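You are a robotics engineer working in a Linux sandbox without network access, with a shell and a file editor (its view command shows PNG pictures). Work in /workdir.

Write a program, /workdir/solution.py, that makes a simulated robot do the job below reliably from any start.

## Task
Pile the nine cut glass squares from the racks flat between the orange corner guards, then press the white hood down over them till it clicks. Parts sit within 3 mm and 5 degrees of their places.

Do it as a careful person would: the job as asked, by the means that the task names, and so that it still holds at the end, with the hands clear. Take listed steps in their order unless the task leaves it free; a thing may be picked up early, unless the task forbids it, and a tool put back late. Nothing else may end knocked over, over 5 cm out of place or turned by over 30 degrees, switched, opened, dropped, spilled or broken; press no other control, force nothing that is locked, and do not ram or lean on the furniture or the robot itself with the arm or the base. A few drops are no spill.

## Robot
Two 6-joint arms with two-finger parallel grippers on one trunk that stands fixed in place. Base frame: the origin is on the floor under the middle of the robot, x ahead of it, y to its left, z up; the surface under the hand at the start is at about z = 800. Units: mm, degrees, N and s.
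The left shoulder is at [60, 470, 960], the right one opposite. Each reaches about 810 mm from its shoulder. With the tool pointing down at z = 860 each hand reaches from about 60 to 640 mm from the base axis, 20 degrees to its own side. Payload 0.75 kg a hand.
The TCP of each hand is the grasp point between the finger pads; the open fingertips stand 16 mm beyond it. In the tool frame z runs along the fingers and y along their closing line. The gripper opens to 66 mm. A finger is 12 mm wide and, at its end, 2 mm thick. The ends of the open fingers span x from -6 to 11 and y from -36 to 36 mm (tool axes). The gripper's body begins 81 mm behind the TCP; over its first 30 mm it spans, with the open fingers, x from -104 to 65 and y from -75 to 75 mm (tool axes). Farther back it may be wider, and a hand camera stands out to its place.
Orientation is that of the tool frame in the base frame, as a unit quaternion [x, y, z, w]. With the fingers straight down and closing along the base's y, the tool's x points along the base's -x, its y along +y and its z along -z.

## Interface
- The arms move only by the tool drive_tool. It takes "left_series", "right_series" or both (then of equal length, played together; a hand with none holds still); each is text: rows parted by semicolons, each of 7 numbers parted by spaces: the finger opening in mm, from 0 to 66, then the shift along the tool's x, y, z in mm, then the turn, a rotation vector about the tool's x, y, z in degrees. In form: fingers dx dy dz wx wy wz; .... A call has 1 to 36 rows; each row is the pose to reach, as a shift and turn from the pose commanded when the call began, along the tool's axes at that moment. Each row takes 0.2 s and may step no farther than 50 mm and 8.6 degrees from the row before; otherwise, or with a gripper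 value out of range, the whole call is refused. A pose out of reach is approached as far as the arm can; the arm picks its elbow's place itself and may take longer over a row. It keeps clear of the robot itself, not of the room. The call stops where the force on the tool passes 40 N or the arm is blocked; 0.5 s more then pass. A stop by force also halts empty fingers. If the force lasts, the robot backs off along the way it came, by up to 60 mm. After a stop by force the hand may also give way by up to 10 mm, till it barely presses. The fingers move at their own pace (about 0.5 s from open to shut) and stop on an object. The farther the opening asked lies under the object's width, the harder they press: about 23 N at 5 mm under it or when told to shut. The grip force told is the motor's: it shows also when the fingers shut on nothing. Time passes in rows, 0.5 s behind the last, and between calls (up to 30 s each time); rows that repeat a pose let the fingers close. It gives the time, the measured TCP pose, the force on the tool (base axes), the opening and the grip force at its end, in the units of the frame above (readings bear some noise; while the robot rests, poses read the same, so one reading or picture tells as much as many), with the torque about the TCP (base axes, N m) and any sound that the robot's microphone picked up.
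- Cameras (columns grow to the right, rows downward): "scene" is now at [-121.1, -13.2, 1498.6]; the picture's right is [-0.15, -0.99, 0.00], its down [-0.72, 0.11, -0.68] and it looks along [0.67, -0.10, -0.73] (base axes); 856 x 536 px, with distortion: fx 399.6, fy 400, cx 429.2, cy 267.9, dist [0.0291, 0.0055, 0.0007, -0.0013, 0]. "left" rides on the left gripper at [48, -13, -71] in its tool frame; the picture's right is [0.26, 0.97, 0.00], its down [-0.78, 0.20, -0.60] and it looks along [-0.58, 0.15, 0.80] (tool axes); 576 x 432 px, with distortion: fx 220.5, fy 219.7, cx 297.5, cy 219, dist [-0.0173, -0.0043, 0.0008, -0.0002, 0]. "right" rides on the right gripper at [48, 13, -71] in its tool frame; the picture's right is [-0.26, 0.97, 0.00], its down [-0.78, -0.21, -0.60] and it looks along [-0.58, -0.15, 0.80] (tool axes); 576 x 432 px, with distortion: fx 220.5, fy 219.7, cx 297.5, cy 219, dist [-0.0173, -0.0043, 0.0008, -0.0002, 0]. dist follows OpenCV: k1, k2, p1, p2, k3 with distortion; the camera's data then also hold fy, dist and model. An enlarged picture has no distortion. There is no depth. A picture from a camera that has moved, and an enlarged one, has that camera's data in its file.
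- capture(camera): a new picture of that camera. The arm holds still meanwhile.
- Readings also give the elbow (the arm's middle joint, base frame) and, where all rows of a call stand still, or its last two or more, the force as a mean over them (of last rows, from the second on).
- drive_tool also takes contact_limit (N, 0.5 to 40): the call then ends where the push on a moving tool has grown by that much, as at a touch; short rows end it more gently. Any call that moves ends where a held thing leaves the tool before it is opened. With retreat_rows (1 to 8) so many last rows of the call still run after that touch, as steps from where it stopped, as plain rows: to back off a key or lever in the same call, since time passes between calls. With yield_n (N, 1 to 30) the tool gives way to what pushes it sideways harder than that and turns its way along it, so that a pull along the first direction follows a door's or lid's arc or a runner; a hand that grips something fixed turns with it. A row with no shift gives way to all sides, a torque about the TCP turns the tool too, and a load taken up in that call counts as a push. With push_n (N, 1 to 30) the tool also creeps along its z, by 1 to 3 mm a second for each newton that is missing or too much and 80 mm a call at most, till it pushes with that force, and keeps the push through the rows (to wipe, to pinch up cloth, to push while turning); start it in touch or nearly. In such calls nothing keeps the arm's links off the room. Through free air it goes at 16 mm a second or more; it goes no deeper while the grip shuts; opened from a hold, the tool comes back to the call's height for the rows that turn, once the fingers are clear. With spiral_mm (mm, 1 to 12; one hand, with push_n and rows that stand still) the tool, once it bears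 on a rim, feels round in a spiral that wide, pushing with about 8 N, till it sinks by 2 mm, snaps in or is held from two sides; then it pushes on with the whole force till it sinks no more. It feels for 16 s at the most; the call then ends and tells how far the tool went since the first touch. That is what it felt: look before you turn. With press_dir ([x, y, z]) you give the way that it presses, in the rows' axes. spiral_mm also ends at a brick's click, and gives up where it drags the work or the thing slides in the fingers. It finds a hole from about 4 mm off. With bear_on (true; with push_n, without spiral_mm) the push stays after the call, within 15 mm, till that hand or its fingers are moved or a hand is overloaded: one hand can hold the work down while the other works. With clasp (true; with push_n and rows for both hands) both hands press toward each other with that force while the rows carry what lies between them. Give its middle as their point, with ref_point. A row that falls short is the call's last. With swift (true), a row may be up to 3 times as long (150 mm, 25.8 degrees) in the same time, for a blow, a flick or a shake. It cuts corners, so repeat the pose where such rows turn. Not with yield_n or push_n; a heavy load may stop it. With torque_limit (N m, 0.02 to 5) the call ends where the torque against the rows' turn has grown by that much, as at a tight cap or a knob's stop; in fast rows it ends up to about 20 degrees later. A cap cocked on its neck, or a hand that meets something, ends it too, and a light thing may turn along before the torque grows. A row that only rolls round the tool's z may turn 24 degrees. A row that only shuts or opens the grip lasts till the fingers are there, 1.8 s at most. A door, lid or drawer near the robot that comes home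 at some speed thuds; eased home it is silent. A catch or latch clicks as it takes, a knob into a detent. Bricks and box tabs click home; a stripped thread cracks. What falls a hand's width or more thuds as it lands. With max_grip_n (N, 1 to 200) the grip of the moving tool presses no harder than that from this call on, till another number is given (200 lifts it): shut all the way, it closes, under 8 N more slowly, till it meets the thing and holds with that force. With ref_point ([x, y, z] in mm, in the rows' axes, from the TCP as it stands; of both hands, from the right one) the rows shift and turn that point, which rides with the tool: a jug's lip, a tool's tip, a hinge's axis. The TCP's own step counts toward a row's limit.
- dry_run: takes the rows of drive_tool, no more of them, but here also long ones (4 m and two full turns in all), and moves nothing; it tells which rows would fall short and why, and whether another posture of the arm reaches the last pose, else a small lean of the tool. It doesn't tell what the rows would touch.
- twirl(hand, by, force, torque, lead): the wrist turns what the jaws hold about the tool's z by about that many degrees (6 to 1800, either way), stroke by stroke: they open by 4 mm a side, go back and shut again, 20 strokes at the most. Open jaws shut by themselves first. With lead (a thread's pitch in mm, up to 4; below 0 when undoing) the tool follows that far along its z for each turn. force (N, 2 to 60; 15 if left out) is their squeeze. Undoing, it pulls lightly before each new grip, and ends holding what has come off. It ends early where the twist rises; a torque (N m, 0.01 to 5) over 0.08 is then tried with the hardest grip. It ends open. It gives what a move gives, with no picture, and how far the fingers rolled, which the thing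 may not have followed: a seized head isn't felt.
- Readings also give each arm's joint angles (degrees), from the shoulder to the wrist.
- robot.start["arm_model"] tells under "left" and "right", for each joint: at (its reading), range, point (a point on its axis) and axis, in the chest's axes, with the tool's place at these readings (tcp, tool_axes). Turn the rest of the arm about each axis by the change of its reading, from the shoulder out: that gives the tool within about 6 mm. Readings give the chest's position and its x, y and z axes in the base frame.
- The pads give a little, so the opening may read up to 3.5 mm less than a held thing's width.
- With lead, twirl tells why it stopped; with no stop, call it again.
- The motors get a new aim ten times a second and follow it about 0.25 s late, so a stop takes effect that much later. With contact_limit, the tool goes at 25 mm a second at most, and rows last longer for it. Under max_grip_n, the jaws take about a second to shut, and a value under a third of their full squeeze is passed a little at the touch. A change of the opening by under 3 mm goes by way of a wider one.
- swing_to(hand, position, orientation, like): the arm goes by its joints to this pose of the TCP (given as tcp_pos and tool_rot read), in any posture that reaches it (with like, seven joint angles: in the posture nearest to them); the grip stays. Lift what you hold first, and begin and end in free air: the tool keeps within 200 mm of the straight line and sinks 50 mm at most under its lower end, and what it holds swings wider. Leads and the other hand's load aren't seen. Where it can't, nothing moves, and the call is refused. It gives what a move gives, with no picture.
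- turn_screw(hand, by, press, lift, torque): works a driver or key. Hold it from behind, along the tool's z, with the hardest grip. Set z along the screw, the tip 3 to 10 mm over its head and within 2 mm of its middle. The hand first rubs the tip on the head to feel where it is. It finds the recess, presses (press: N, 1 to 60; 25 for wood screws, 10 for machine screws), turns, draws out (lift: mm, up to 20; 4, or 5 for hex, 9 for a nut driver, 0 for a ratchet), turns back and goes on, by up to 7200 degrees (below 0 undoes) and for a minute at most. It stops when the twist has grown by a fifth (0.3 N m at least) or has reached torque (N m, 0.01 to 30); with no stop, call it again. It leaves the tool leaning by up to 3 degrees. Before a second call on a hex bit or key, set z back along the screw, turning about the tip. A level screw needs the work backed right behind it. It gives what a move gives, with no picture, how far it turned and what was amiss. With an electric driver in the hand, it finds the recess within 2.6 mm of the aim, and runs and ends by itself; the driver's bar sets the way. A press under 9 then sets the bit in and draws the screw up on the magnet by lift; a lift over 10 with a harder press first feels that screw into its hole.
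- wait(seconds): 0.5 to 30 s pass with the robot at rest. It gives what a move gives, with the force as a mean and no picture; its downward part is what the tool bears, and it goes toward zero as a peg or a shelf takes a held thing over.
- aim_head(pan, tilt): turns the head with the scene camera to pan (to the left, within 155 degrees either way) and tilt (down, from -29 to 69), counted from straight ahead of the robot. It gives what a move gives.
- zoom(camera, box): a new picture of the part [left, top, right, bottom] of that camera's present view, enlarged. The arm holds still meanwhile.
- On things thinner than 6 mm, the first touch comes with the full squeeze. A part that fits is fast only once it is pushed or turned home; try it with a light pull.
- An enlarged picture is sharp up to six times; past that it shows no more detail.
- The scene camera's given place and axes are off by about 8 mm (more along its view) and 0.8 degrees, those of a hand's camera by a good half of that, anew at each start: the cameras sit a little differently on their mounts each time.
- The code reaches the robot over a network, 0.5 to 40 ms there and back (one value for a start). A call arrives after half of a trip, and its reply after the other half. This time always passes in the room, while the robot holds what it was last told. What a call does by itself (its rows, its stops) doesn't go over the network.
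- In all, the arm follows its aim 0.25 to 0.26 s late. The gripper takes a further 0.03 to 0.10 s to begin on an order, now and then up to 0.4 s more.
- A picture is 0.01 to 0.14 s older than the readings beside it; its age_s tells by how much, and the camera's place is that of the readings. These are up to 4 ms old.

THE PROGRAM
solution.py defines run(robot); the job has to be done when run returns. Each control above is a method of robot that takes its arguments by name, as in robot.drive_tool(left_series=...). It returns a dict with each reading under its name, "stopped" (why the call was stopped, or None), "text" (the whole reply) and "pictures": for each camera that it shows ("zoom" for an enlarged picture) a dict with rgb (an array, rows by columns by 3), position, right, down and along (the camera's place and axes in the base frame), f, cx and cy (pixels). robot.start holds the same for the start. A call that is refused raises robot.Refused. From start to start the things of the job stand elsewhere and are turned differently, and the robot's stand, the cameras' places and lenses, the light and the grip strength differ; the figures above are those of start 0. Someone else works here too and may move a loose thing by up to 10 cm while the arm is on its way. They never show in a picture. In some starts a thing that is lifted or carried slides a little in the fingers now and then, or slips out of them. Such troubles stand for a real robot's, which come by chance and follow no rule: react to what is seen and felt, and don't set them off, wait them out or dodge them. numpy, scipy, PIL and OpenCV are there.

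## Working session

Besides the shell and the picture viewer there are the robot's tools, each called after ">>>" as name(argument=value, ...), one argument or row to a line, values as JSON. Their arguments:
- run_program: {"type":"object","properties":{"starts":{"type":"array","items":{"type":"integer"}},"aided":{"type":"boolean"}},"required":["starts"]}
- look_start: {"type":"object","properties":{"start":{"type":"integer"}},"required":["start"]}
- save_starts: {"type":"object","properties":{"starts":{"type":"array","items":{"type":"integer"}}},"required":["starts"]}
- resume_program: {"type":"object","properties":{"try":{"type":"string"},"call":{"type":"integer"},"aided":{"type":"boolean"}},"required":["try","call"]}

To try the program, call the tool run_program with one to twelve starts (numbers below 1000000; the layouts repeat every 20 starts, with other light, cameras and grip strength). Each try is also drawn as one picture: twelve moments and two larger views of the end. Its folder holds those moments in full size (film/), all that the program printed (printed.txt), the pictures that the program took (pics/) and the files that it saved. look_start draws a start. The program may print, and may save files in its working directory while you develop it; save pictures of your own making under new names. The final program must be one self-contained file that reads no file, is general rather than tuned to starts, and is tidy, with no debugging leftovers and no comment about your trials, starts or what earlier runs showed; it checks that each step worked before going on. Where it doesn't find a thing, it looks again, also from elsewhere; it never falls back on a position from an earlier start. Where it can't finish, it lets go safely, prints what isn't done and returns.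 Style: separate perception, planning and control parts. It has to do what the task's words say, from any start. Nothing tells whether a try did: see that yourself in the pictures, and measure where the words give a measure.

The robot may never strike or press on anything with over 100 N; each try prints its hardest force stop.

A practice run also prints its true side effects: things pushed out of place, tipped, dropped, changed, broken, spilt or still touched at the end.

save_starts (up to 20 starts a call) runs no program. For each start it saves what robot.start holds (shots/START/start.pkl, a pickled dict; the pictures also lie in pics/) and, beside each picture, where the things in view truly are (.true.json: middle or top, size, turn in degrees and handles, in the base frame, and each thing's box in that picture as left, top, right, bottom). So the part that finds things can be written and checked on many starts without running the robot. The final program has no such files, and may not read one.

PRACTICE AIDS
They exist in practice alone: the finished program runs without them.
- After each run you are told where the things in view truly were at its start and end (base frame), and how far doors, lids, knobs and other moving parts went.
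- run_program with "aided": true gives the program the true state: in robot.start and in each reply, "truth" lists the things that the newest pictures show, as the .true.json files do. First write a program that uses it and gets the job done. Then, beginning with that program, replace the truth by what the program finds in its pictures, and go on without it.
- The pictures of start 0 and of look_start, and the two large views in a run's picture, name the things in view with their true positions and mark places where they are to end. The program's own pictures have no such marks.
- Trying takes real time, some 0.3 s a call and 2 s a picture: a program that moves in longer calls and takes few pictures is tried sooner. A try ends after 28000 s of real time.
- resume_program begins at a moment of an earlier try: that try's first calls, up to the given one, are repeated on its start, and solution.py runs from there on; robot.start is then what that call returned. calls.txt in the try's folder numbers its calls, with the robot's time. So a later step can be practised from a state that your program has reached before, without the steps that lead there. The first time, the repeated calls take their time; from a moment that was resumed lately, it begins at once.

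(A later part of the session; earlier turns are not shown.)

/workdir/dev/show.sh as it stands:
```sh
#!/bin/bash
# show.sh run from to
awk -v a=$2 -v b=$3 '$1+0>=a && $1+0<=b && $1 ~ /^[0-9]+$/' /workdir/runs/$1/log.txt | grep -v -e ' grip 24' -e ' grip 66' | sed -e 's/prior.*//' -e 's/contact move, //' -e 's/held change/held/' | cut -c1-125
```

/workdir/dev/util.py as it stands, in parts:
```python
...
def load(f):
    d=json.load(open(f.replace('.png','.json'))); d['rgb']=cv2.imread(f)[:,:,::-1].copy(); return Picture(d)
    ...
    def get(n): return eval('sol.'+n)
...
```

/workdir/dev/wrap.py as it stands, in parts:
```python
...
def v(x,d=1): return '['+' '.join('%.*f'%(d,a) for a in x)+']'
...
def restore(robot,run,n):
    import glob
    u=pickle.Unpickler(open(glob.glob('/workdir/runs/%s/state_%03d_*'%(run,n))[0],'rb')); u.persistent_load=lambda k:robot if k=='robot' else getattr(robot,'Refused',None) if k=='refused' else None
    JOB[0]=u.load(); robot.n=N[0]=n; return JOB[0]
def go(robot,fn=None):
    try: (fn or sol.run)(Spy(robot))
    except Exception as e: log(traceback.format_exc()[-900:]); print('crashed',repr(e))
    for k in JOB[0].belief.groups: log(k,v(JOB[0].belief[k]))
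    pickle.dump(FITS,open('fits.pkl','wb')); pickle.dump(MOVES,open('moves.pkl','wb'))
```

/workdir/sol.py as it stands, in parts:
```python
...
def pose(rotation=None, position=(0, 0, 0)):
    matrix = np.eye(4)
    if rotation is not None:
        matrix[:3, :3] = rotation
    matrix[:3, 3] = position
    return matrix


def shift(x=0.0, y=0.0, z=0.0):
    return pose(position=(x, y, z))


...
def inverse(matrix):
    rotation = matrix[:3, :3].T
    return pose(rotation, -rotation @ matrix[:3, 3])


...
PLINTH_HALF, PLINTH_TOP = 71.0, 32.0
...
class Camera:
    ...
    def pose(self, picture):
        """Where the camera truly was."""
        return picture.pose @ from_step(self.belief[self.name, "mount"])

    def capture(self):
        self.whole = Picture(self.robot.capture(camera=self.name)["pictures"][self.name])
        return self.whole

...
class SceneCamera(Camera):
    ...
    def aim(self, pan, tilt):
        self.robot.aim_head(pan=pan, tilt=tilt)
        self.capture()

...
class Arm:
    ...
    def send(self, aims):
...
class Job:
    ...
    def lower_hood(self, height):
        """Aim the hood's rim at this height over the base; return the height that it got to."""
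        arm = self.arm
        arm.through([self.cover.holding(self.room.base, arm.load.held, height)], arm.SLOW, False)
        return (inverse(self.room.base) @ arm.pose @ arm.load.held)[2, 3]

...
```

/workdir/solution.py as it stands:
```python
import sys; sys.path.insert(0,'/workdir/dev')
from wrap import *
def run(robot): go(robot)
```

>>> run_program(
  starts=[315,335,402,404,406,408,409,411,414,418,441,457],
)

```text
start 315: the program ran to its end; ended at 590 s after 304 calls; force stops 0; side effects: none; picture: runs/039_start315/film.png
truly, at the start (base frame, mm): square packing base middle [327.0, 96.0, 858.0], turned -18.0 degrees; cut glass square middle [281.0, 292.0, 871.0], turned -89.0 degrees; cut glass square middle [317.0, 293.0, 871.0], turned -89.0 degrees; cut glass square middle [352.0, 293.0, 871.0], turned -89.0 degrees; cut glass square middle [388.0, 294.0, 871.0], turned -89.0 degrees; cut glass square middle [424.0, 295.0, 871.0], turned -89.0 degrees; cut glass square middle [460.0, 296.0, 871.0], turned -89.0 degrees; cut glass square middle [263.0, -109.0, 871.0], turned -89.0 degrees; cut glass square middle [299.0, -108.0, 871.0], turned -89.0 degrees; cut glass square middle [335.0, -107.0, 871.0], turned -89.0 degrees; white packing hood middle [442.0, -125.0, 855.0], turned -12.0 degrees; packing board middle [375.0, 94.0, 818.0], turned -89.0 degrees; top square of the stack middle [625.0, 366.0, 973.0], turned -89.0 degrees; stacked glass square middle [627.0, 365.0, 968.0], turned -90.0 degrees; stacked glass square middle [624.0, 367.0, 963.0], turned -90.0 degrees; stacked glass square middle [624.0, 366.0, 958.0], turned -90.0 degrees
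truly, at the end (base frame, mm): square packing base middle [327.0, 96.0, 858.0], turned -18.0 degrees; cut glass square middle [328.0, 95.0, 856.0], turned -108.0 degrees; cut glass square middle [327.0, 95.0, 861.0], turned -108.0 degrees; cut glass square middle [328.0, 95.0, 866.0], turned -108.0 degrees; cut glass square middle [328.0, 96.0, 871.0], turned -108.0 degrees; cut glass square middle [328.0, 95.0, 876.0], turned -108.0 degrees; cut glass square middle [328.0, 95.0, 881.0], turned -108.0 degrees; cut glass square middle [328.0, 96.0, 891.0], turned -108.0 degrees; cut glass square middle [327.0, 97.0, 896.0], turned -18.0 degrees; white packing hood middle [327.0, 96.0, 888.0], turned -18.0 degrees; single glass square middle [258.0, -467.0, 802.0], turned -83.0 degrees; top square of the stack middle [625.0, 366.0, 973.0], turned -89.0 degrees; stacked glass square middle [624.0, 367.0, 963.0], turned -90.0 degrees; stacked glass square middle [627.0, 365.0, 968.0], turned -90.0 degrees; stacked glass square middle [624.0, 366.0, 958.0], turned -90.0 degrees; stacked glass square middle [624.0, 364.0, 953.0], turned -89.0 degrees
304 Done: the panes lie flat between the guards and the hood has clicked home.

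start 335: the program ran to its end; ended at 665 s after 345 calls; force stops 0; side effects: none; picture: runs/039_start335/film.png
truly, at the start (base frame, mm): square packing base middle [327.0, 96.0, 858.0], turned -18.0 degrees; cut glass square middle [281.0, 292.0, 871.0], turned -89.0 degrees; cut glass square middle [317.0, 293.0, 871.0], turned -89.0 degrees; cut glass square middle [352.0, 293.0, 871.0], turned -89.0 degrees; cut glass square middle [388.0, 294.0, 871.0], turned -89.0 degrees; cut glass square middle [424.0, 295.0, 871.0], turned -89.0 degrees; cut glass square middle [460.0, 296.0, 871.0], turned -89.0 degrees; cut glass square middle [263.0, -109.0, 871.0], turned -89.0 degrees; cut glass square middle [299.0, -108.0, 871.0], turned -89.0 degrees; cut glass square middle [335.0, -107.0, 871.0], turned -89.0 degrees; white packing hood middle [442.0, -125.0, 855.0], turned -12.0 degrees; top square of the stack middle [625.0, 366.0, 973.0], turned -89.0 degrees; stacked glass square middle [627.0, 365.0, 968.0], turned -90.0 degrees; stacked glass square middle [624.0, 367.0, 963.0], turned -90.0 degrees; stacked glass square middle [624.0, 366.0, 958.0], turned -90.0 degrees; stacked glass square middle [624.0, 364.0, 953.0], turned -89.0 degrees
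truly, at the end (base frame, mm): square packing base middle [328.0, 96.0, 858.0], turned -18.0 degrees; cut glass square middle [328.0, 95.0, 856.0], turned -107.0 degrees; cut glass square middle [326.0, 96.0, 861.0], turned -108.0 degrees; cut glass square middle [328.0, 96.0, 866.0], turned -107.0 degrees; cut glass square middle [328.0, 96.0, 871.0], turned -107.0 degrees; cut glass square middle [329.0, 95.0, 876.0], turned -108.0 degrees; cut glass square middle [328.0, 96.0, 881.0], turned -108.0 degrees; cut glass square middle [329.0, 95.0, 891.0], turned -108.0 degrees; cut glass square middle [329.0, 96.0, 896.0], turned -18.0 degrees; white packing hood middle [328.0, 96.0, 888.0], turned -18.0 degrees; single glass square middle [258.0, -467.0, 802.0], turned -83.0 degrees; top square of the stack middle [625.0, 366.0, 973.0], turned -89.0 degrees; stacked glass square middle [624.0, 367.0, 963.0], turned -90.0 degrees; stacked glass square middle [627.0, 365.0, 968.0], turned -90.0 degrees; stacked glass square middle [624.0, 366.0, 958.0], turned -90.0 degrees; stacked glass square middle [624.0, 364.0, 953.0], turned -89.0 degrees
249 Setback: the load does not show between the fingers.
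345 Done: the panes lie flat between the guards and the hood has clicked home.

start 402: the program ran to its end; ended at 638 s after 324 calls; force stops 0; side effects: none; picture: runs/039_start402/film.png
truly, at the start (base frame, mm): square packing base middle [465.0, -92.0, 858.0], turned -30.0 degrees; cut glass square middle [348.0, 130.0, 871.0], turned -90.0 degrees; cut glass square middle [384.0, 130.0, 871.0], turned -90.0 degrees; cut glass square middle [420.0, 130.0, 871.0], turned -90.0 degrees; cut glass square middle [456.0, 130.0, 871.0], turned -90.0 degrees; cut glass square middle [492.0, 130.0, 871.0], turned -90.0 degrees; cut glass square middle [528.0, 130.0, 871.0], turned -90.0 degrees; cut glass square middle [322.0, -270.0, 871.0], turned -90.0 degrees; cut glass square middle [358.0, -270.0, 871.0], turned -90.0 degrees; cut glass square middle [394.0, -270.0, 871.0], turned -90.0 degrees; white packing hood middle [513.0, -265.0, 855.0], turned -90.0 degrees; packing board middle [438.0, -70.0, 818.0], turned -90.0 degrees; first square of the single glass strip middle [302.0, -447.0, 802.0], turned -91.0 degrees; second square of the single glass strip middle [411.0, -449.0, 802.0], turned -91.0 degrees; top square of the stack middle [675.0, 216.0, 973.0], turned -89.0 degrees; stacked glass square middle [674.0, 217.0, 963.0], turned -90.0 degrees
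truly, at the end (base frame, mm): square packing base middle [466.0, -92.0, 858.0], turned -30.0 degrees; cut glass square middle [467.0, -93.0, 856.0], turned -120.0 degrees; cut glass square middle [466.0, -93.0, 861.0], turned -120.0 degrees; cut glass square middle [465.0, -91.0, 866.0], turned -120.0 degrees; cut glass square middle [466.0, -93.0, 886.0], turned 60.0 degrees; cut glass square middle [466.0, -94.0, 891.0], turned 60.0 degrees; cut glass square middle [466.0, -94.0, 896.0], turned -120.0 degrees; cut glass square middle [466.0, -94.0, 871.0], turned -120.0 degrees; cut glass square middle [467.0, -92.0, 876.0], turned -30.0 degrees; cut glass square middle [467.0, -92.0, 881.0], turned -30.0 degrees; white packing hood middle [466.0, -92.0, 888.0], turned -30.0 degrees; first square of the single glass strip middle [302.0, -447.0, 802.0], turned -91.0 degrees; single glass square middle [308.0, -617.0, 802.0], turned -83.0 degrees; second square of the single glass strip middle [411.0, -449.0, 802.0], turned -91.0 degrees; third square of the single glass strip middle [520.0, -451.0, 802.0], turned -91.0 degrees
324 Done: the panes lie flat between the guards and the hood has clicked home.

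start 404: the program ran to its end; ended at 648 s after 315 calls; force stops 0; side effects: none; picture: runs/039_start404/film.png
truly, at the start (base frame, mm): square packing base middle [457.0, -72.0, 858.0], turned 138.0 degrees; cut glass square middle [288.0, 110.0, 871.0], turned -89.0 degrees; cut glass square middle [324.0, 111.0, 871.0], turned -89.0 degrees; cut glass square middle [360.0, 112.0, 871.0], turned -89.0 degrees; cut glass square middle [396.0, 113.0, 871.0], turned -89.0 degrees; cut glass square middle [432.0, 114.0, 871.0], turned -89.0 degrees; cut glass square middle [468.0, 115.0, 871.0], turned -89.0 degrees; cut glass square middle [273.0, -290.0, 871.0], turned -89.0 degrees; cut glass square middle [309.0, -290.0, 871.0], turned -89.0 degrees; cut glass square middle [345.0, -289.0, 871.0], turned -89.0 degrees; white packing hood middle [459.0, -308.0, 855.0], turned -106.0 degrees; packing board middle [383.0, -88.0, 818.0], turned -89.0 degrees; top square of the stack middle [625.0, 165.0, 973.0], turned -89.0 degrees; stacked glass square middle [624.0, 167.0, 963.0], turned -90.0 degrees; stacked glass square middle [627.0, 165.0, 968.0], turned -90.0 degrees; stacked glass square middle [624.0, 166.0, 958.0], turned -90.0 degrees
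truly, at the end (base frame, mm): square packing base middle [458.0, -71.0, 858.0], turned 138.0 degrees; cut glass square middle [458.0, -70.0, 871.0], turned -132.0 degrees; cut glass square middle [458.0, -71.0, 876.0], turned -132.0 degrees; cut glass square middle [457.0, -72.0, 881.0], turned 48.0 degrees; cut glass square middle [458.0, -70.0, 886.0], turned -132.0 degrees; cut glass square middle [458.0, -73.0, 891.0], turned 48.0 degrees; cut glass square middle [459.0, -71.0, 896.0], turned -132.0 degrees; cut glass square middle [460.0, -71.0, 856.0], turned -42.0 degrees; cut glass square middle [458.0, -73.0, 861.0], turned -42.0 degrees; cut glass square middle [460.0, -71.0, 866.0], turned -42.0 degrees; white packing hood middle [458.0, -71.0, 888.0], turned -132.0 degrees; first square of the single glass strip middle [252.0, -497.0, 802.0], turned -91.0 degrees; second square of the single glass strip middle [361.0, -499.0, 802.0], turned -91.0 degrees; single glass square middle [258.0, -667.0, 802.0], turned -83.0 degrees; third square of the single glass strip middle [470.0, -501.0, 802.0], turned -91.0 degrees; fourth square of the single glass strip middle [579.0, -502.0, 802.0], turned -91.0 degrees
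315 Done: the panes lie flat between the guards and the hood has clicked home.

start 406: the program ran to its end; ended at 600 s after 309 calls; force stops 0; side effects: none; picture: runs/039_start406/film.png
truly, at the start (base frame, mm): square packing base middle [409.0, -43.0, 858.0], turned 16.0 degrees; cut glass square middle [282.0, 183.0, 871.0], turned -89.0 degrees; cut glass square middle [318.0, 183.0, 871.0], turned -89.0 degrees; cut glass square middle [354.0, 184.0, 871.0], turned -89.0 degrees; cut glass square middle [390.0, 184.0, 871.0], turned -89.0 degrees; cut glass square middle [426.0, 184.0, 871.0], turned -89.0 degrees; cut glass square middle [462.0, 185.0, 871.0], turned -89.0 degrees; cut glass square middle [260.0, -217.0, 871.0], turned -89.0 degrees; cut glass square middle [296.0, -217.0, 871.0], turned -89.0 degrees; cut glass square middle [332.0, -217.0, 871.0], turned -89.0 degrees; white packing hood middle [451.0, -210.0, 855.0], turned -89.0 degrees; packing board middle [374.0, -16.0, 818.0], turned -89.0 degrees; top square of the stack middle [625.0, 266.0, 973.0], turned -89.0 degrees; stacked glass square middle [624.0, 267.0, 963.0], turned -90.0 degrees; stacked glass square middle [627.0, 265.0, 968.0], turned -90.0 degrees; stacked glass square middle [624.0, 264.0, 953.0], turned -89.0 degrees
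truly, at the end (base frame, mm): square packing base middle [410.0, -43.0, 858.0], turned 16.0 degrees; cut glass square middle [411.0, -44.0, 856.0], turned -164.0 degrees; cut glass square middle [411.0, -43.0, 861.0], turned -164.0 degrees; cut glass square middle [411.0, -43.0, 866.0], turned -164.0 degrees; cut glass square middle [411.0, -43.0, 871.0], turned -164.0 degrees; cut glass square middle [411.0, -43.0, 876.0], turned -164.0 degrees; cut glass square middle [409.0, -42.0, 881.0], turned -164.0 degrees; white packing hood middle [410.0, -43.0, 888.0], turned -74.0 degrees; single glass square middle [258.0, -567.0, 802.0], turned -83.0 degrees; first square of the single glass strip middle [252.0, -397.0, 802.0], turned -91.0 degrees; second square of the single glass strip middle [361.0, -399.0, 802.0], turned -91.0 degrees; third square of the single glass strip middle [470.0, -401.0, 802.0], turned -91.0 degrees; top square of the stack middle [625.0, 266.0, 973.0], turned -89.0 degrees
309 Done: the panes lie flat between the guards and the hood has clicked home.

start 408: the program ran to its end; ended at 672 s after 357 calls; force stops 0; side effects: none; picture: runs/039_start408/film.png
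truly, at the start (base frame, mm): square packing base middle [351.0, -35.0, 858.0], turned 69.0 degrees; cut glass square middle [304.0, 188.0, 871.0], turned -91.0 degrees; cut glass square middle [340.0, 187.0, 871.0], turned -91.0 degrees; cut glass square middle [376.0, 187.0, 871.0], turned -91.0 degrees; cut glass square middle [412.0, 186.0, 871.0], turned -91.0 degrees; cut glass square middle [448.0, 185.0, 871.0], turned -91.0 degrees; cut glass square middle [484.0, 185.0, 871.0], turned -91.0 degrees; cut glass square middle [271.0, -212.0, 871.0], turned -91.0 degrees; cut glass square middle [307.0, -212.0, 871.0], turned -91.0 degrees; cut glass square middle [343.0, -213.0, 871.0], turned -91.0 degrees; white packing hood middle [462.0, -210.0, 855.0], turned -91.0 degrees; packing board middle [390.0, -14.0, 818.0], turned -91.0 degrees; first square of the single glass strip middle [252.0, -397.0, 802.0], turned -91.0 degrees; top square of the stack middle [625.0, 265.0, 973.0], turned -89.0 degrees; stacked glass square middle [627.0, 265.0, 968.0], turned -90.0 degrees; stacked glass square middle [624.0, 267.0, 963.0], turned -90.0 degrees
truly, at the end (base frame, mm): square packing base middle [351.0, -35.0, 858.0], turned 69.0 degrees; cut glass square middle [353.0, -35.0, 856.0], turned -111.0 degrees; cut glass square middle [350.0, -36.0, 861.0], turned -111.0 degrees; cut glass square middle [350.0, -35.0, 866.0], turned -112.0 degrees; cut glass square middle [352.0, -36.0, 871.0], turned -111.0 degrees; cut glass square middle [353.0, -35.0, 876.0], turned -111.0 degrees; cut glass square middle [351.0, -34.0, 881.0], turned -111.0 degrees; cut glass square middle [351.0, -34.0, 886.0], turned -112.0 degrees; cut glass square middle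 [353.0, -35.0, 891.0], turned -111.0 degrees; cut glass square middle [352.0, -35.0, 896.0], turned -22.0 degrees; white packing hood middle [351.0, -35.0, 888.0], turned -112.0 degrees; single glass square middle [258.0, -567.0, 802.0], turned -83.0 degrees; first square of the single glass strip middle [252.0, -397.0, 802.0], turned -91.0 degrees; second square of the single glass strip middle [361.0, -399.0, 802.0], turned -91.0 degrees; third square of the single glass strip middle [470.0, -401.0, 802.0], turned -91.0 degrees; top square of the stack middle [625.0, 265.0, 973.0], turned -89.0 degrees
357 Done: the panes lie flat between the guards and the hood has clicked home.

start 409: the program ran to its end; ended at 658 s after 335 calls; force stops 0; side effects: none; picture: runs/039_start409/film.png
truly, at the start (base frame, mm): square packing base middle [570.0, 161.0, 858.0], turned 26.0 degrees; cut glass square middle [406.0, 339.0, 871.0], turned -92.0 degrees; cut glass square middle [442.0, 338.0, 871.0], turned -92.0 degrees; cut glass square middle [478.0, 337.0, 871.0], turned -92.0 degrees; cut glass square middle [514.0, 335.0, 871.0], turned -92.0 degrees; cut glass square middle [550.0, 334.0, 871.0], turned -92.0 degrees; cut glass square middle [586.0, 333.0, 871.0], turned -92.0 degrees; cut glass square middle [366.0, -60.0, 871.0], turned -92.0 degrees; cut glass square middle [402.0, -61.0, 871.0], turned -92.0 degrees; cut glass square middle [438.0, -62.0, 871.0], turned -92.0 degrees; white packing hood middle [553.0, -31.0, 855.0], turned 163.0 degrees; single glass square middle [358.0, -467.0, 802.0], turned -83.0 degrees; first square of the left glass strip middle [606.0, -638.0, 802.0], turned -90.0 degrees; first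 square of the middle glass strip middle [606.0, -748.0, 802.0], turned -90.0 degrees; packing board middle [489.0, 136.0, 818.0], turned -92.0 degrees; first square of the single glass strip middle [352.0, -297.0, 802.0], turned -91.0 degrees
truly, at the end (base frame, mm): square packing base middle [570.0, 161.0, 858.0], turned 27.0 degrees; white packing hood middle [570.0, 161.0, 888.0], turned -154.0 degrees; single glass square middle [358.0, -467.0, 802.0], turned -83.0 degrees; first square of the single glass strip middle [352.0, -297.0, 802.0], turned -91.0 degrees; second square of the single glass strip middle [461.0, -299.0, 802.0], turned -91.0 degrees
335 Done: the panes lie flat between the guards and the hood has clicked home.

start 411: the program ran to its end; ended at 615 s after 322 calls; force stops 0; side effects: none; picture: runs/039_start411/film.png
truly, at the start (base frame, mm): square packing base middle [357.0, 78.0, 858.0], turned -108.0 degrees; cut glass square middle [289.0, 262.0, 871.0], turned -90.0 degrees; cut glass square middle [325.0, 262.0, 871.0], turned -90.0 degrees; cut glass square middle [361.0, 262.0, 871.0], turned -90.0 degrees; cut glass square middle [397.0, 262.0, 871.0], turned -90.0 degrees; cut glass square middle [433.0, 262.0, 871.0], turned -90.0 degrees; cut glass square middle [469.0, 262.0, 871.0], turned -90.0 degrees; cut glass square middle [263.0, -138.0, 871.0], turned -90.0 degrees; cut glass square middle [299.0, -138.0, 871.0], turned -90.0 degrees; cut glass square middle [335.0, -138.0, 871.0], turned -90.0 degrees; white packing hood middle [456.0, -117.0, 855.0], turned 14.0 degrees; packing board middle [379.0, 62.0, 818.0], turned -90.0 degrees; top square of the stack middle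 [625.0, 315.0, 973.0], turned -89.0 degrees; stacked glass square middle [624.0, 317.0, 963.0], turned -90.0 degrees; stacked glass square middle [627.0, 315.0, 968.0], turned -90.0 degrees; stacked glass square middle [624.0, 316.0, 958.0], turned -90.0 degrees
truly, at the end (base frame, mm): square packing base middle [358.0, 78.0, 858.0], turned -108.0 degrees; cut glass square middle [359.0, 78.0, 856.0], turned -108.0 degrees; cut glass square middle [358.0, 77.0, 861.0], turned -108.0 degrees; cut glass square middle [359.0, 77.0, 866.0], turned -108.0 degrees; cut glass square middle [359.0, 77.0, 871.0], turned -108.0 degrees; cut glass square middle [358.0, 77.0, 876.0], turned -108.0 degrees; cut glass square middle [358.0, 77.0, 881.0], turned -108.0 degrees; white packing hood middle [358.0, 78.0, 888.0], turned 72.0 degrees; single glass square middle [258.0, -517.0, 802.0], turned -83.0 degrees; first square of the single glass strip middle [252.0, -347.0, 802.0], turned -91.0 degrees; second square of the single glass strip middle [361.0, -349.0, 802.0], turned -91.0 degrees; top square of the stack middle [625.0, 315.0, 973.0], turned -89.0 degrees; stacked glass square middle [624.0, 317.0, 963.0], turned -90.0 degrees; stacked glass square middle [627.0, 315.0, 968.0], turned -90.0 degrees; third square of the single glass strip middle [470.0, -351.0, 802.0], turned -91.0 degrees; stacked glass square middle [624.0, 316.0, 958.0], turned -90.0 degrees
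255 Setback: the board is not where it was.
322 Done: the panes lie flat between the guards and the hood has clicked home.

start 414: the program ran to its end; ended at 627 s after 319 calls; force stops 0; side effects: none; picture: runs/039_start414/film.png
truly, at the start (base frame, mm): square packing base middle [334.0, -49.0, 858.0], turned 90.0 degrees; cut glass square middle [298.0, 192.0, 871.0], turned -90.0 degrees; cut glass square middle [334.0, 192.0, 871.0], turned -90.0 degrees; cut glass square middle [370.0, 192.0, 871.0], turned -90.0 degrees; cut glass square middle [406.0, 191.0, 871.0], turned -90.0 degrees; cut glass square middle [442.0, 191.0, 871.0], turned -90.0 degrees; cut glass square middle [478.0, 191.0, 871.0], turned -90.0 degrees; cut glass square middle [270.0, -208.0, 871.0], turned -90.0 degrees; cut glass square middle [306.0, -208.0, 871.0], turned -90.0 degrees; cut glass square middle [342.0, -208.0, 871.0], turned -90.0 degrees; white packing hood middle [461.0, -204.0, 855.0], turned -90.0 degrees; packing board middle [387.0, -9.0, 818.0], turned -90.0 degrees; leaflet middle [693.0, -49.0, 933.0], turned -89.0 degrees; second square of the single glass strip middle [361.0, -399.0, 802.0], turned -91.0 degrees; first square of the single glass strip middle [252.0, -397.0, 802.0], turned -91.0 degrees; third square of the single glass strip middle [470.0, -401.0, 802.0], turned -91.0 degrees
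truly, at the end (base frame, mm): square packing base middle [334.0, -49.0, 858.0], turned 90.0 degrees; cut glass square middle [335.0, -50.0, 856.0], turned 180.0 degrees; cut glass square middle [334.0, -49.0, 861.0], turned 180.0 degrees; cut glass square middle [333.0, -49.0, 866.0], turned -180.0 degrees; cut glass square middle [334.0, -50.0, 871.0], turned 180.0 degrees; cut glass square middle [335.0, -49.0, 876.0], turned -90.0 degrees; cut glass square middle [335.0, -48.0, 881.0], turned -90.0 degrees; cut glass square middle [335.0, -49.0, 886.0], turned -90.0 degrees; cut glass square middle [335.0, -48.0, 891.0], turned -90.0 degrees; cut glass square middle [335.0, -49.0, 896.0], turned -90.0 degrees; white packing hood middle [335.0, -50.0, 889.0], turned -90.0 degrees; single glass square middle [258.0, -567.0, 802.0], turned -83.0 degrees; first square of the single glass strip middle [252.0, -397.0, 802.0], turned -91.0 degrees; second square of the single glass strip middle [361.0, -399.0, 802.0], turned -91.0 degrees; third square of the single glass strip middle [470.0, -401.0, 802.0], turned -91.0 degrees
319 Done: the panes lie flat between the guards and the hood has clicked home.

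start 418: the program ran to its end; ended at 639 s after 332 calls; force stops 0; side effects: none; picture: runs/039_start418/film.png
truly, at the start (base frame, mm): square packing base middle [577.0, -31.0, 858.0], turned -3.0 degrees; cut glass square middle [375.0, 119.0, 871.0], turned -90.0 degrees; cut glass square middle [411.0, 119.0, 871.0], turned -90.0 degrees; cut glass square middle [447.0, 119.0, 871.0], turned -90.0 degrees; cut glass square middle [483.0, 120.0, 871.0], turned -90.0 degrees; cut glass square middle [519.0, 120.0, 871.0], turned -90.0 degrees; cut glass square middle [555.0, 120.0, 871.0], turned -90.0 degrees; cut glass square middle [352.0, -281.0, 871.0], turned -90.0 degrees; cut glass square middle [388.0, -281.0, 871.0], turned -90.0 degrees; cut glass square middle [424.0, -281.0, 871.0], turned -90.0 degrees; white packing hood middle [556.0, -240.0, 855.0], turned -117.0 degrees; packing board middle [466.0, -80.0, 818.0], turned -90.0 degrees
truly, at the end (base frame, mm): square packing base middle [578.0, -31.0, 858.0], turned -3.0 degrees; cut glass square middle [578.0, -31.0, 856.0], turned -93.0 degrees; cut glass square middle [577.0, -31.0, 876.0], turned -93.0 degrees; cut glass square middle [577.0, -31.0, 881.0], turned -93.0 degrees; cut glass square middle [579.0, -31.0, 886.0], turned -93.0 degrees; cut glass square middle [578.0, -31.0, 891.0], turned -93.0 degrees; cut glass square middle [579.0, -32.0, 896.0], turned -3.0 degrees; cut glass square middle [578.0, -31.0, 861.0], turned -92.0 degrees; cut glass square middle [579.0, -31.0, 866.0], turned -93.0 degrees; cut glass square middle [579.0, -32.0, 871.0], turned -93.0 degrees; white packing hood middle [578.0, -31.0, 888.0], turned -93.0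 degrees; first square of the single glass strip middle [352.0, -497.0, 802.0], turned -91.0 degrees; single glass square middle [358.0, -667.0, 802.0], turned -83.0 degrees; second square of the single glass strip middle [461.0, -499.0, 802.0], turned -91.0 degrees; third square of the single glass strip middle [570.0, -501.0, 802.0], turned -91.0 degrees
332 Done: the panes lie flat between the guards and the hood has clicked home.

start 441: the program ran to its end; ended at 620 s after 317 calls; force stops 0; side effects: none; picture: runs/039_start441/film.png
truly, at the start (base frame, mm): square packing base middle [456.0, 107.0, 858.0], turned 159.0 degrees; cut glass square middle [391.0, 279.0, 871.0], turned -90.0 degrees; cut glass square middle [427.0, 279.0, 871.0], turned -90.0 degrees; cut glass square middle [463.0, 279.0, 871.0], turned -90.0 degrees; cut glass square middle [499.0, 279.0, 871.0], turned -90.0 degrees; cut glass square middle [535.0, 279.0, 871.0], turned -90.0 degrees; cut glass square middle [571.0, 279.0, 871.0], turned -90.0 degrees; cut glass square middle [366.0, -122.0, 871.0], turned -90.0 degrees; cut glass square middle [402.0, -121.0, 871.0], turned -90.0 degrees; cut glass square middle [438.0, -121.0, 871.0], turned -90.0 degrees; white packing hood middle [557.0, -116.0, 855.0], turned -90.0 degrees; packing board middle [481.0, 79.0, 818.0], turned -90.0 degrees; first square of the single glass strip middle [352.0, -347.0, 802.0], turned -91.0 degrees; second square of the single glass strip middle [461.0, -349.0, 802.0], turned -91.0 degrees; third square of the single glass strip middle [570.0, -351.0, 802.0], turned -91.0 degrees
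truly, at the end (base frame, mm): square packing base middle [457.0, 107.0, 858.0], turned 159.0 degrees; cut glass square middle [458.0, 107.0, 856.0], turned -111.0 degrees; cut glass square middle [458.0, 107.0, 861.0], turned -111.0 degrees; cut glass square middle [458.0, 107.0, 866.0], turned -111.0 degrees; cut glass square middle [458.0, 108.0, 871.0], turned -111.0 degrees; cut glass square middle [457.0, 106.0, 876.0], turned -21.0 degrees; cut glass square middle [458.0, 106.0, 881.0], turned -111.0 degrees; cut glass square middle [457.0, 106.0, 886.0], turned -21.0 degrees; cut glass square middle [458.0, 108.0, 891.0], turned 159.0 degrees; cut glass square middle [459.0, 108.0, 896.0], turned 159.0 degrees; white packing hood middle [457.0, 107.0, 888.0], turned -111.0 degrees; single glass square middle [358.0, -517.0, 802.0], turned -83.0 degrees; first square of the single glass strip middle [352.0, -347.0, 802.0], turned -91.0 degrees; second square of the single glass strip middle [461.0, -349.0, 802.0], turned -91.0 degrees
317 Done: the panes lie flat between the guards and the hood has clicked home.

start 457: the program ran to its end; ended at 616 s after 316 calls; force stops 0; side effects: none; picture: runs/039_start457/film.png
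truly, at the start (base frame, mm): square packing base middle [402.0, -7.0, 858.0], turned -133.0 degrees; cut glass square middle [275.0, 187.0, 871.0], turned -89.0 degrees; cut glass square middle [311.0, 188.0, 871.0], turned -89.0 degrees; cut glass square middle [347.0, 189.0, 871.0], turned -89.0 degrees; cut glass square middle [383.0, 189.0, 871.0], turned -89.0 degrees; cut glass square middle [419.0, 190.0, 871.0], turned -89.0 degrees; cut glass square middle [455.0, 191.0, 871.0], turned -89.0 degrees; cut glass square middle [257.0, -213.0, 871.0], turned -89.0 degrees; cut glass square middle [293.0, -212.0, 871.0], turned -89.0 degrees; cut glass square middle [329.0, -212.0, 871.0], turned -89.0 degrees; white packing hood middle [452.0, -234.0, 855.0], turned 42.0 degrees; packing board middle [369.0, -11.0, 818.0], turned -89.0 degrees; top square of the stack middle [625.0, 266.0, 973.0], turned -89.0 degrees; stacked glass square middle [624.0, 267.0, 963.0], turned -90.0 degrees; stacked glass square middle [627.0, 265.0, 968.0], turned -90.0 degrees; stacked glass square middle [624.0, 266.0, 958.0], turned -90.0 degrees
truly, at the end (base frame, mm): square packing base middle [403.0, -7.0, 858.0], turned -133.0 degrees; cut glass square middle [403.0, -8.0, 856.0], turned -133.0 degrees; cut glass square middle [403.0, -9.0, 861.0], turned 47.0 degrees; cut glass square middle [402.0, -8.0, 866.0], turned -133.0 degrees; cut glass square middle [403.0, -9.0, 871.0], turned -133.0 degrees; cut glass square middle [403.0, -8.0, 876.0], turned -133.0 degrees; cut glass square middle [403.0, -8.0, 881.0], turned -133.0 degrees; cut glass square middle [404.0, -8.0, 886.0], turned -43.0 degrees; cut glass square middle [404.0, -7.0, 891.0], turned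 -43.0 degrees; cut glass square middle [404.0, -7.0, 896.0], turned -43.0 degrees; white packing hood middle [403.0, -7.0, 888.0], turned 47.0 degrees; single glass square middle [258.0, -567.0, 802.0], turned -83.0 degrees; first square of the single glass strip middle [252.0, -397.0, 802.0], turned -91.0 degrees; second square of the single glass strip middle [361.0, -399.0, 802.0], turned -91.0 degrees; third square of the single glass strip middle [470.0, -401.0, 802.0], turned -91.0 degrees; top square of the stack middle [625.0, 266.0, 973.0], turned -89.0 degrees
316 Done: the panes lie flat between the guards and the hood has clicked home.
```

```bash
cd /workdir && python3 dev/odd.py 039; dev/show.sh 039_start335 238 270 | cut -c1-150; echo; dev/show.sh 039_start411 248 266 | cut -c1-150
```

```text
039_start315 pile z 0.7..2.1 sup>=0.96 tilt<=0.6 err  miss 1.4 tilt 52 263:H[0,0,8,0,0,0]
039_start335 pile z 0.4..2.2 sup>=0.96 tilt<=0.6 err  miss 2.4 tilt 52 204:H[0,0,9,0,0,-1] 211:up5 212:up8 213:H[-1,0,0,2,6,0] 234:rack?0.56/153 236:rack?0.65/144 <249 Setback: the load does not show between the fingers.> 253:H[-2,-1,4,2,3,0] 265:up8 302:H[1,0,4,0,0,0]
039_start402 pile z -0.3..1.2 sup>=0.95 tilt<=0.8 err  miss 1.5 tilt 32 155:H[-1,0,6,0,0,0] 164:H[1,0,4,0,0,0] 225:H[0,0,5,1,0,0]
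039_start404 pile z -2.8..1.7 sup>=0.72 tilt<=1.9 err  miss 1.7 tilt 45 108:rack?0.64/363 110:rack?0.60/392 143:rack?0.63/344
039_start406 pile z 0.4..1.9 sup>=0.97 tilt<=0.5 err  miss 1.4 tilt 52 
039_start408 pile z 0.6..1.7 sup>=0.90 tilt<=0.7 err  miss 2.1 tilt 52 35:up7 76:up5 283:up8 284:H[-1,0,0,0,4,0]
039_start409 pile z -0.2..1.3 sup>=0.86 tilt<=0.9 err  miss 2.0 tilt 45 157:base?0.65/46 201:hood?0.63/126 297:hood?0.63/190
039_start411 pile z -0.6..1.5 sup>=0.94 tilt<=1.1 err  miss 2.4 tilt 60 253:rack?0.38/66 255:rack?0.57/65 <255 Setback: the board is not where it was.>
039_start414 pile z -0.9..1.8 sup>=0.97 tilt<=1.0 err  miss 2.3 tilt 52 65:base?0.61/99 <315 drive_tool heard pop>
039_start418 pile z -1.3..0.8 sup>=0.92 tilt<=0.4 err  miss 2.5 tilt 26 254:up5 256:up8
039_start441 pile z -0.4..1.5 sup>=0.83 tilt<=2.1 err  miss 1.7 tilt 45 215:H[1,0,8,0,0,0] 262:rack?0.64/74 273:H[0,0,8,0,0,0]
039_start457 pile z -0.8..1.6 sup>=0.76 tilt<=0.7 err  miss 1.6 tilt 52 124:H[1,0,10,1,0,0]
238 settle 1 moves, miss 1.1
239 settle 1 moves, miss 0.8
240 pane [-1.8 0.5 -0.7 -0.0 0.1 -0.5] sup 0.67/143 z2 1 
241 grip 0 4.4
242 pane [-0.2 0.1 0.0 -0.9 -0.0 -0.2] sup 0.45/125 z2 1 
243 LAY Lay(side=0, flip=180, tilt=60)
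245 pane [-0.4 -0.1 -0.0 -0.3 0.0 -0.0] sup 0.70/165 z2 1 
245 pane [-0.5 -0.1 0.1 -0.3 -0.0 -0.1] sup 0.70/165 z2 0 
245 pane [-0.6 -0.1 0.2 -0.3 -0.1 -0.1] sup 0.70/165 z2 0 
245 held [-0.4 -0.1 -0.0 -0.3 0.0 -0.0] in base [41.8 -48.0 153.2 41.9 -157.0 153.7]
246 base [1.2 1.8 -0.5 -0.4 0.0 0.0] sup 0.96/283 z2 5 
248 settle 1 moves, miss 0.7
249 pane [-0.2 0.1 0.0 -0.3 -0.0 -0.1] sup 0.60/165 z2 0 
249 pane [-0.6 0.0 0.7 -0.3 -0.1 -0.3] sup 0.63/164 z2 1 
249 pane [-0.8 -0.0 0.8 -0.3 -0.5 -0.3] sup 0.60/167 z2 1 
249 SAID Setback: the load does not show between the fingers.
250 off [-1.3 -0.1 -1.5] 0.5 deg op 4.3 33.2
253 pane [-0.7 -0.6 0.2 1.7 0.7 0.3] sup 0.89/168 z2 3 
253 pane [-1.5 -1.1 3.7 1.5 2.6 0.4] sup 0.93/162 z2 6 
253 pane [-2.4 -0.9 2.2 1.6 -0.2 0.0] sup 0.94/166 z2 3 
253 held [-1.6 -0.7 3.7 1.8 2.6 0.5] in base [140.8 -605.6 214.6 53.2 -632.5 273.5]
256 rack [0.8 -1.5 0.1 -0.0 -0.0 0.0] sup 0.99/192 z2 0 
257 base [-0.0 0.0 -0.0 -0.0 0.1 -0.0] sup 0.94/161 z2 0 
258 hood [-1.9 -0.0 2.2 -0.0 -0.1 -0.0] sup 0.97/279 z2 0 
258 LAY Lay(side=0, flip=180, tilt=66)
260 pane [-0.0 -0.1 0.0 0.1 -0.0 0.1] sup 0.72/167 z2 0 
260 pane [-0.1 -0.1 0.1 0.1 -0.0 0.1] sup 0.71/167 z2 0 
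260 pane [-0.2 -0.1 -2.2 0.1 -3.6 0.0] sup 0.70/173 z2 0 
260 held [-0.0 -0.1 0.0 0.1 -0.0 0.1] in base [60.2 -52.6 150.9 60.2 -161.6 150.7]
261 base [-0.1 0.9 -0.4 -0.3 -0.1 0.1] sup 0.96/298 z2 1 
263 settle 1 moves, miss 1.1
264 pane [0.1 -0.0 0.0 0.1 -0.0 0.1] sup 0.69/168 z2 0 
264 pane [0.0 -0.1 0.4 0.1 0.0 0.1] sup 0.69/167 z2 0 
264 pane [-0.1 -0.1 -2.2 0.0 -3.7 0.1] sup 0.69/174 z2 0 
264 held [0.1 0.0 0.0 -0.0 -0.0 0.0] in base [47.3 54.5 105.3 47.0 -54.5 105.5]
264 base [0.3 0.2 0.4 0.0 0.0 -0.0] sup 0.78/32 z2 0 
265 off [-1.4 -0.3 8.4] 0.9 deg op 4.3 33.4
266 pane [-0.1 -0.2 0.0 0.2 -0.8 0.4] sup 0.68/170 z2 1 
266 pane [-0.4 -0.2 -1.9 0.2 -3.7 0.3] sup 0.67/175 z2 1 
266 pane [-0.6 -0.3 -1.6 0.1 -4.2 0.2] sup 0.67/174 z2 1 
266 held [-0.1 -0.2 -0.0 0.1 -0.7 0.2] in base [47.3 56.6 97.4 47.5 -52.4 94.5]
267 off [-0.2 -0.2 0.1] 0.3 deg op 4.3 33.7
268 pane [-0.0 -0.1 0.0 -0.1 0.0 0.1] sup 0.68/175 z2 0 
268 pane [-0.3 -0.1 -1.8 -0.1 -3.0 0.0] sup 0.68/177 z2 1 
268 pane [-0.5 -0.2 -1.7 -0.2 -3.3 0.0] sup 0.68/177 z2 0 
268 held [-0.0 -0.1 0.0 -0.1 0.0 0.1] in base [47.0 55.4 111.9 46.5 -53.6 110.6]

250 base [-0.1 0.0 -0.0 -0.1 0.1 -0.0] sup 0.96/220 z2 0 
250 pile [-1.1 1.2 -0.2 0.1 -0.4 0.0] sup 0.94/138 z2 6 
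250 pile [-0.8 1.2 -0.5 0.7 -0.7 0.2] sup 0.97/138 z2 3 
251 hood [0.0 -0.0 -0.1 0.0 0.0 0.0] sup 0.98/475 z2 0 
251 PICK 8 right ((-44.0, -200.0), 180, -30, 0) 2.7s
253 rack [-0.6 -0.2 -0.5 -0.0 0.0 -0.1] sup 0.38/66 z2 0 
255 rack [-0.5 -0.1 -0.4 -0.0 0.0 -0.0] sup 0.57/65 z2 0 
255 SAID Setback: the board is not where it was.
260 rack [0.1 -2.5 0.1 0.0 -0.0 -0.1] sup 0.99/153 z2 1 
261 base [-0.1 -0.0 0.0 -0.0 0.0 0.0] sup 0.93/161 z2 0 
262 hood [-1.3 0.6 1.6 0.0 0.0 -0.0] sup 0.95/397 z2 0 
262 stock 8 [(-44.0, -200.0)]
263 base [-0.0 -0.1 -0.0 -0.0 0.1 0.0] sup 0.97/220 z2 0 
263 pile [-1.1 1.2 -0.2 0.1 -0.4 0.0] sup 0.94/138 z2 6 
263 pile [-0.9 1.2 -0.5 0.7 -0.7 0.2] sup 0.97/138 z2 4 
264 hood [-0.1 0.1 0.2 0.0 0.0 0.0] sup 0.98/521 z2 0 
264 PICK 8 right ((-44.0, -200.0), 180, 15, 70) 2.6s
266 rack [-0.5 1.0 -0.2 0.1 0.0 0.1] sup 0.97/74 z2 0 
```

```bash
cd /workdir && dev/show.sh 039_start414 292 319 | cut -c1-150; tail -12 runs/039_start414/calls.txt; grep -l "pop" runs/*/log.txt runs/*/printed.txt; grep -h "heard" runs/*/log.txt | awk '{$1="";print}' | sort | uniq -c
```

```text
295 base [-0.5 -2.8 -1.3 0.1 -0.1 -0.1] sup 0.94/104 z2 6 
297 hood [-0.4 -0.8 -2.2 0.2 0.0 0.0] sup 1.00/147 z2 4 
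298 settle 1 moves, miss 1.3
299 hood [-0.6 -0.3 -1.6 0.2 0.1 0.1] sup 1.00/154 z2 3 
300 settle 1 moves, miss 0.3
301 grip 0 28.6
303 hood [-0.6 -0.4 -1.9 0.4 0.4 -0.0] sup 1.00/144 z2 1 
303 hood [-0.6 -0.4 -1.9 0.4 0.5 -0.0] sup 1.00/144 z2 0 
303 hood [-0.5 -0.4 -2.0 0.5 0.7 -0.0] sup 1.00/144 z2 0 
303 held [-0.8 -0.2 -1.9 0.4 0.4 -0.0] in base [123.5 -155.1 127.2]
305 base [0.2 0.3 -0.1 0.0 0.1 -0.0] sup 0.98/174 z2 1 
310 settle 5 moves, miss 0.5
311 hood [-0.7 -0.5 -1.6 0.5 0.2 -0.2] sup 1.00/144 z2 1 
311 hood [-0.7 -0.5 -1.7 0.5 0.3 -0.2] sup 1.00/144 z2 0 
311 hood [-0.7 -0.5 -1.7 0.5 0.4 -0.2] sup 1.00/144 z2 0 
311 held [-0.1 -0.1 0.3 0.0 -0.2 -0.1] in base [-0.2 -0.2 106.4]
311 base [0.0 0.0 0.0 0.0 0.0 0.0] sup 0.00/0 z2 0 
312 off [0.5 -1.1 -0.4] 0.2 deg op 28.6 29.2
313 off [0.5 -0.6 -0.4] 0.3 deg op 28.6 29.4
314 drive_tool heard snap
314 off [-0.7 -0.9 4.4] 0.1 deg op 28.6 29.5
315 drive_tool heard pop
315 off [0.4 -0.2 1.4] 0.1 deg op 28.6 30.4
317 off [0.9 0.9 1.6] 0.4 deg op 66.2 0.1
319 hood [-1.5 0.2 3.8 -0.1 -0.6 -0.4] sup 0.98/505 z2 3 
319 SAID Done: the panes lie flat between the guards and the hood has clicked home.
308 604.4 s drive_tool
309 605.9 s drive_tool
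310 607.5 s drive_tool
311 607.5 s capture
312 611.2 s drive_tool
313 613.9 s drive_tool
314 616.1 s drive_tool
315 617.6 s drive_tool
316 618.6 s drive_tool
317 621.1 s drive_tool
318 626.9 s drive_tool
319 627.0 s zoom
runs/039_start414/log.txt
      1  32 hood [3.1 -1.0 35.1] rot [0.2 -0.2 0.1] F [6.2, 5.3, 2.7] o 27.9 ["right joints allow a turn about the tool's z of", 'heard']
      1  drive_tool heard pop
     67  drive_tool heard snap
```

View /workdir/runs/039_start414/film.png

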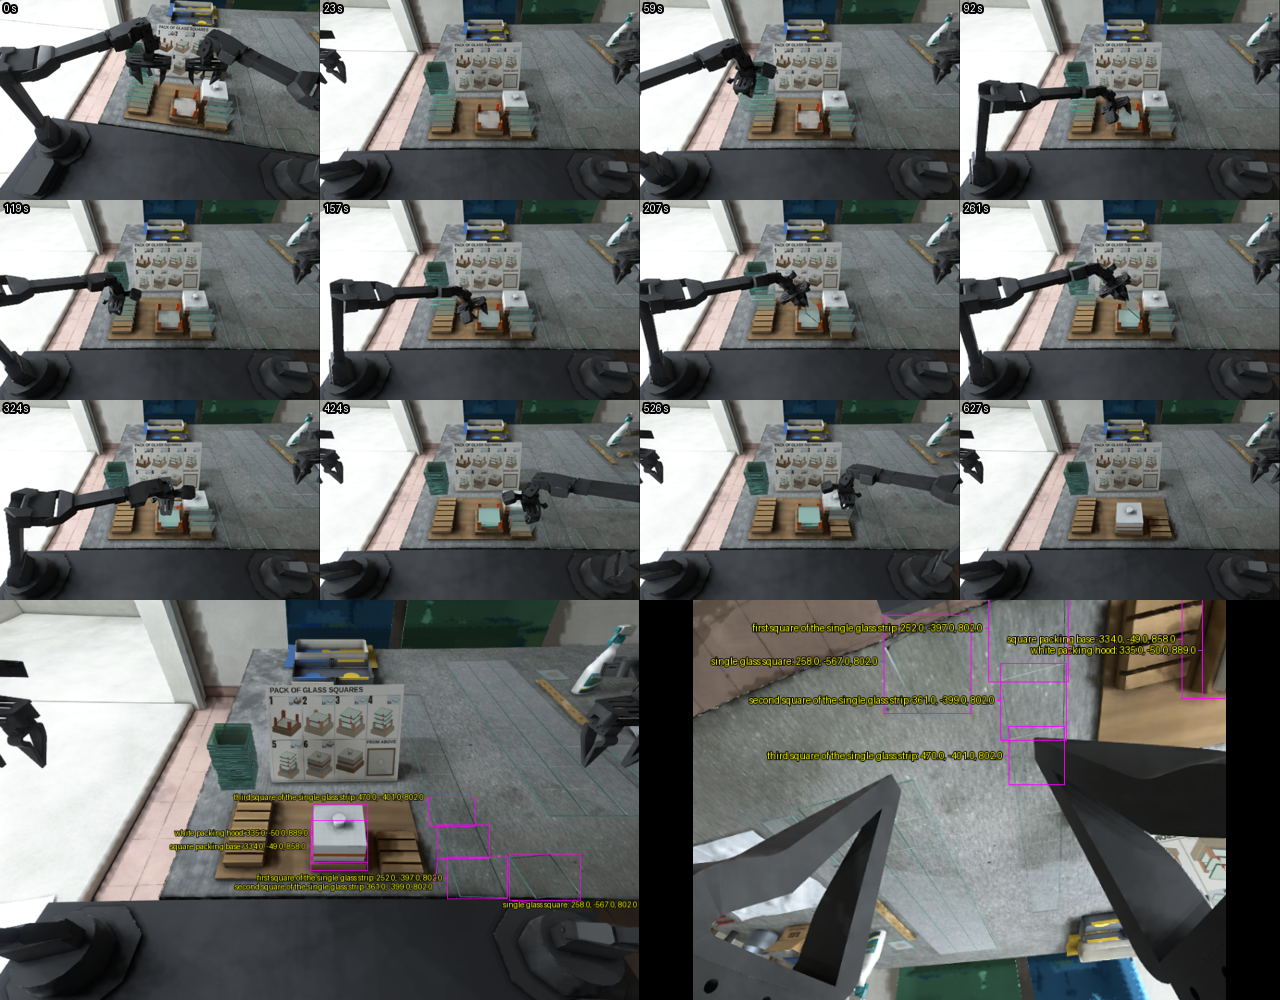

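```bash
cd /workdir && ls runs/039_start414/state_31* && cat > dev/exp_pop.py <<'E'
import sys; sys.path.insert(0,'/workdir/dev')
from wrap import *
def show(job,what):
    arm=job.arm; r=arm.reply
    print(what,'rim',v((inverse(job.room.base)@arm.pose@job.held)[:3,3]),'aim-read',v(arm.aim[:3,3]-arm.reading[:3,3]),'F',r[arm.hand+'_contact_force'],'M',r[arm.hand+'_moment'],r.get('heard'))
def look(job):
    r=job.robot.capture(camera='scene'); print([ (t['name'][:18],t['centre']) for t in r.get('truth',[]) if 'hood' in t['name'] or 'base' in t['name']])
def exp(robot):
    job=restore(robot,'039_start414',313); arm=job.arm; job.held=arm.load.held; print(job.cover)
    job.lower_hood(PLINTH_TOP-2); show(job,'press'); print(arm.reply['text'][-400:]); look(job)
    for k in range(14):
        arm.send([shift(z=1)@arm.aim]); show(job,'up %d'%(k+1))
        if arm.reply.get('heard'): print(arm.reply['text'][-300:]); look(job); break
    for k in range(10):
        arm.send([shift(z=-2)@arm.aim]); show(job,'down %d'%(2*k+2))
    look(job)
    for k in range(16):
        arm.send([shift(z=2)@arm.aim]); show(job,'up %d'%(2*k+2))
        if arm.reply.get('heard'): break
def run(robot): go(robot,exp)
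E
cp dev/exp_pop.py solution.py
```

```text
runs/039_start414/state_313_press_hood.pkl
runs/039_start414/state_317_check_hood.pkl
```

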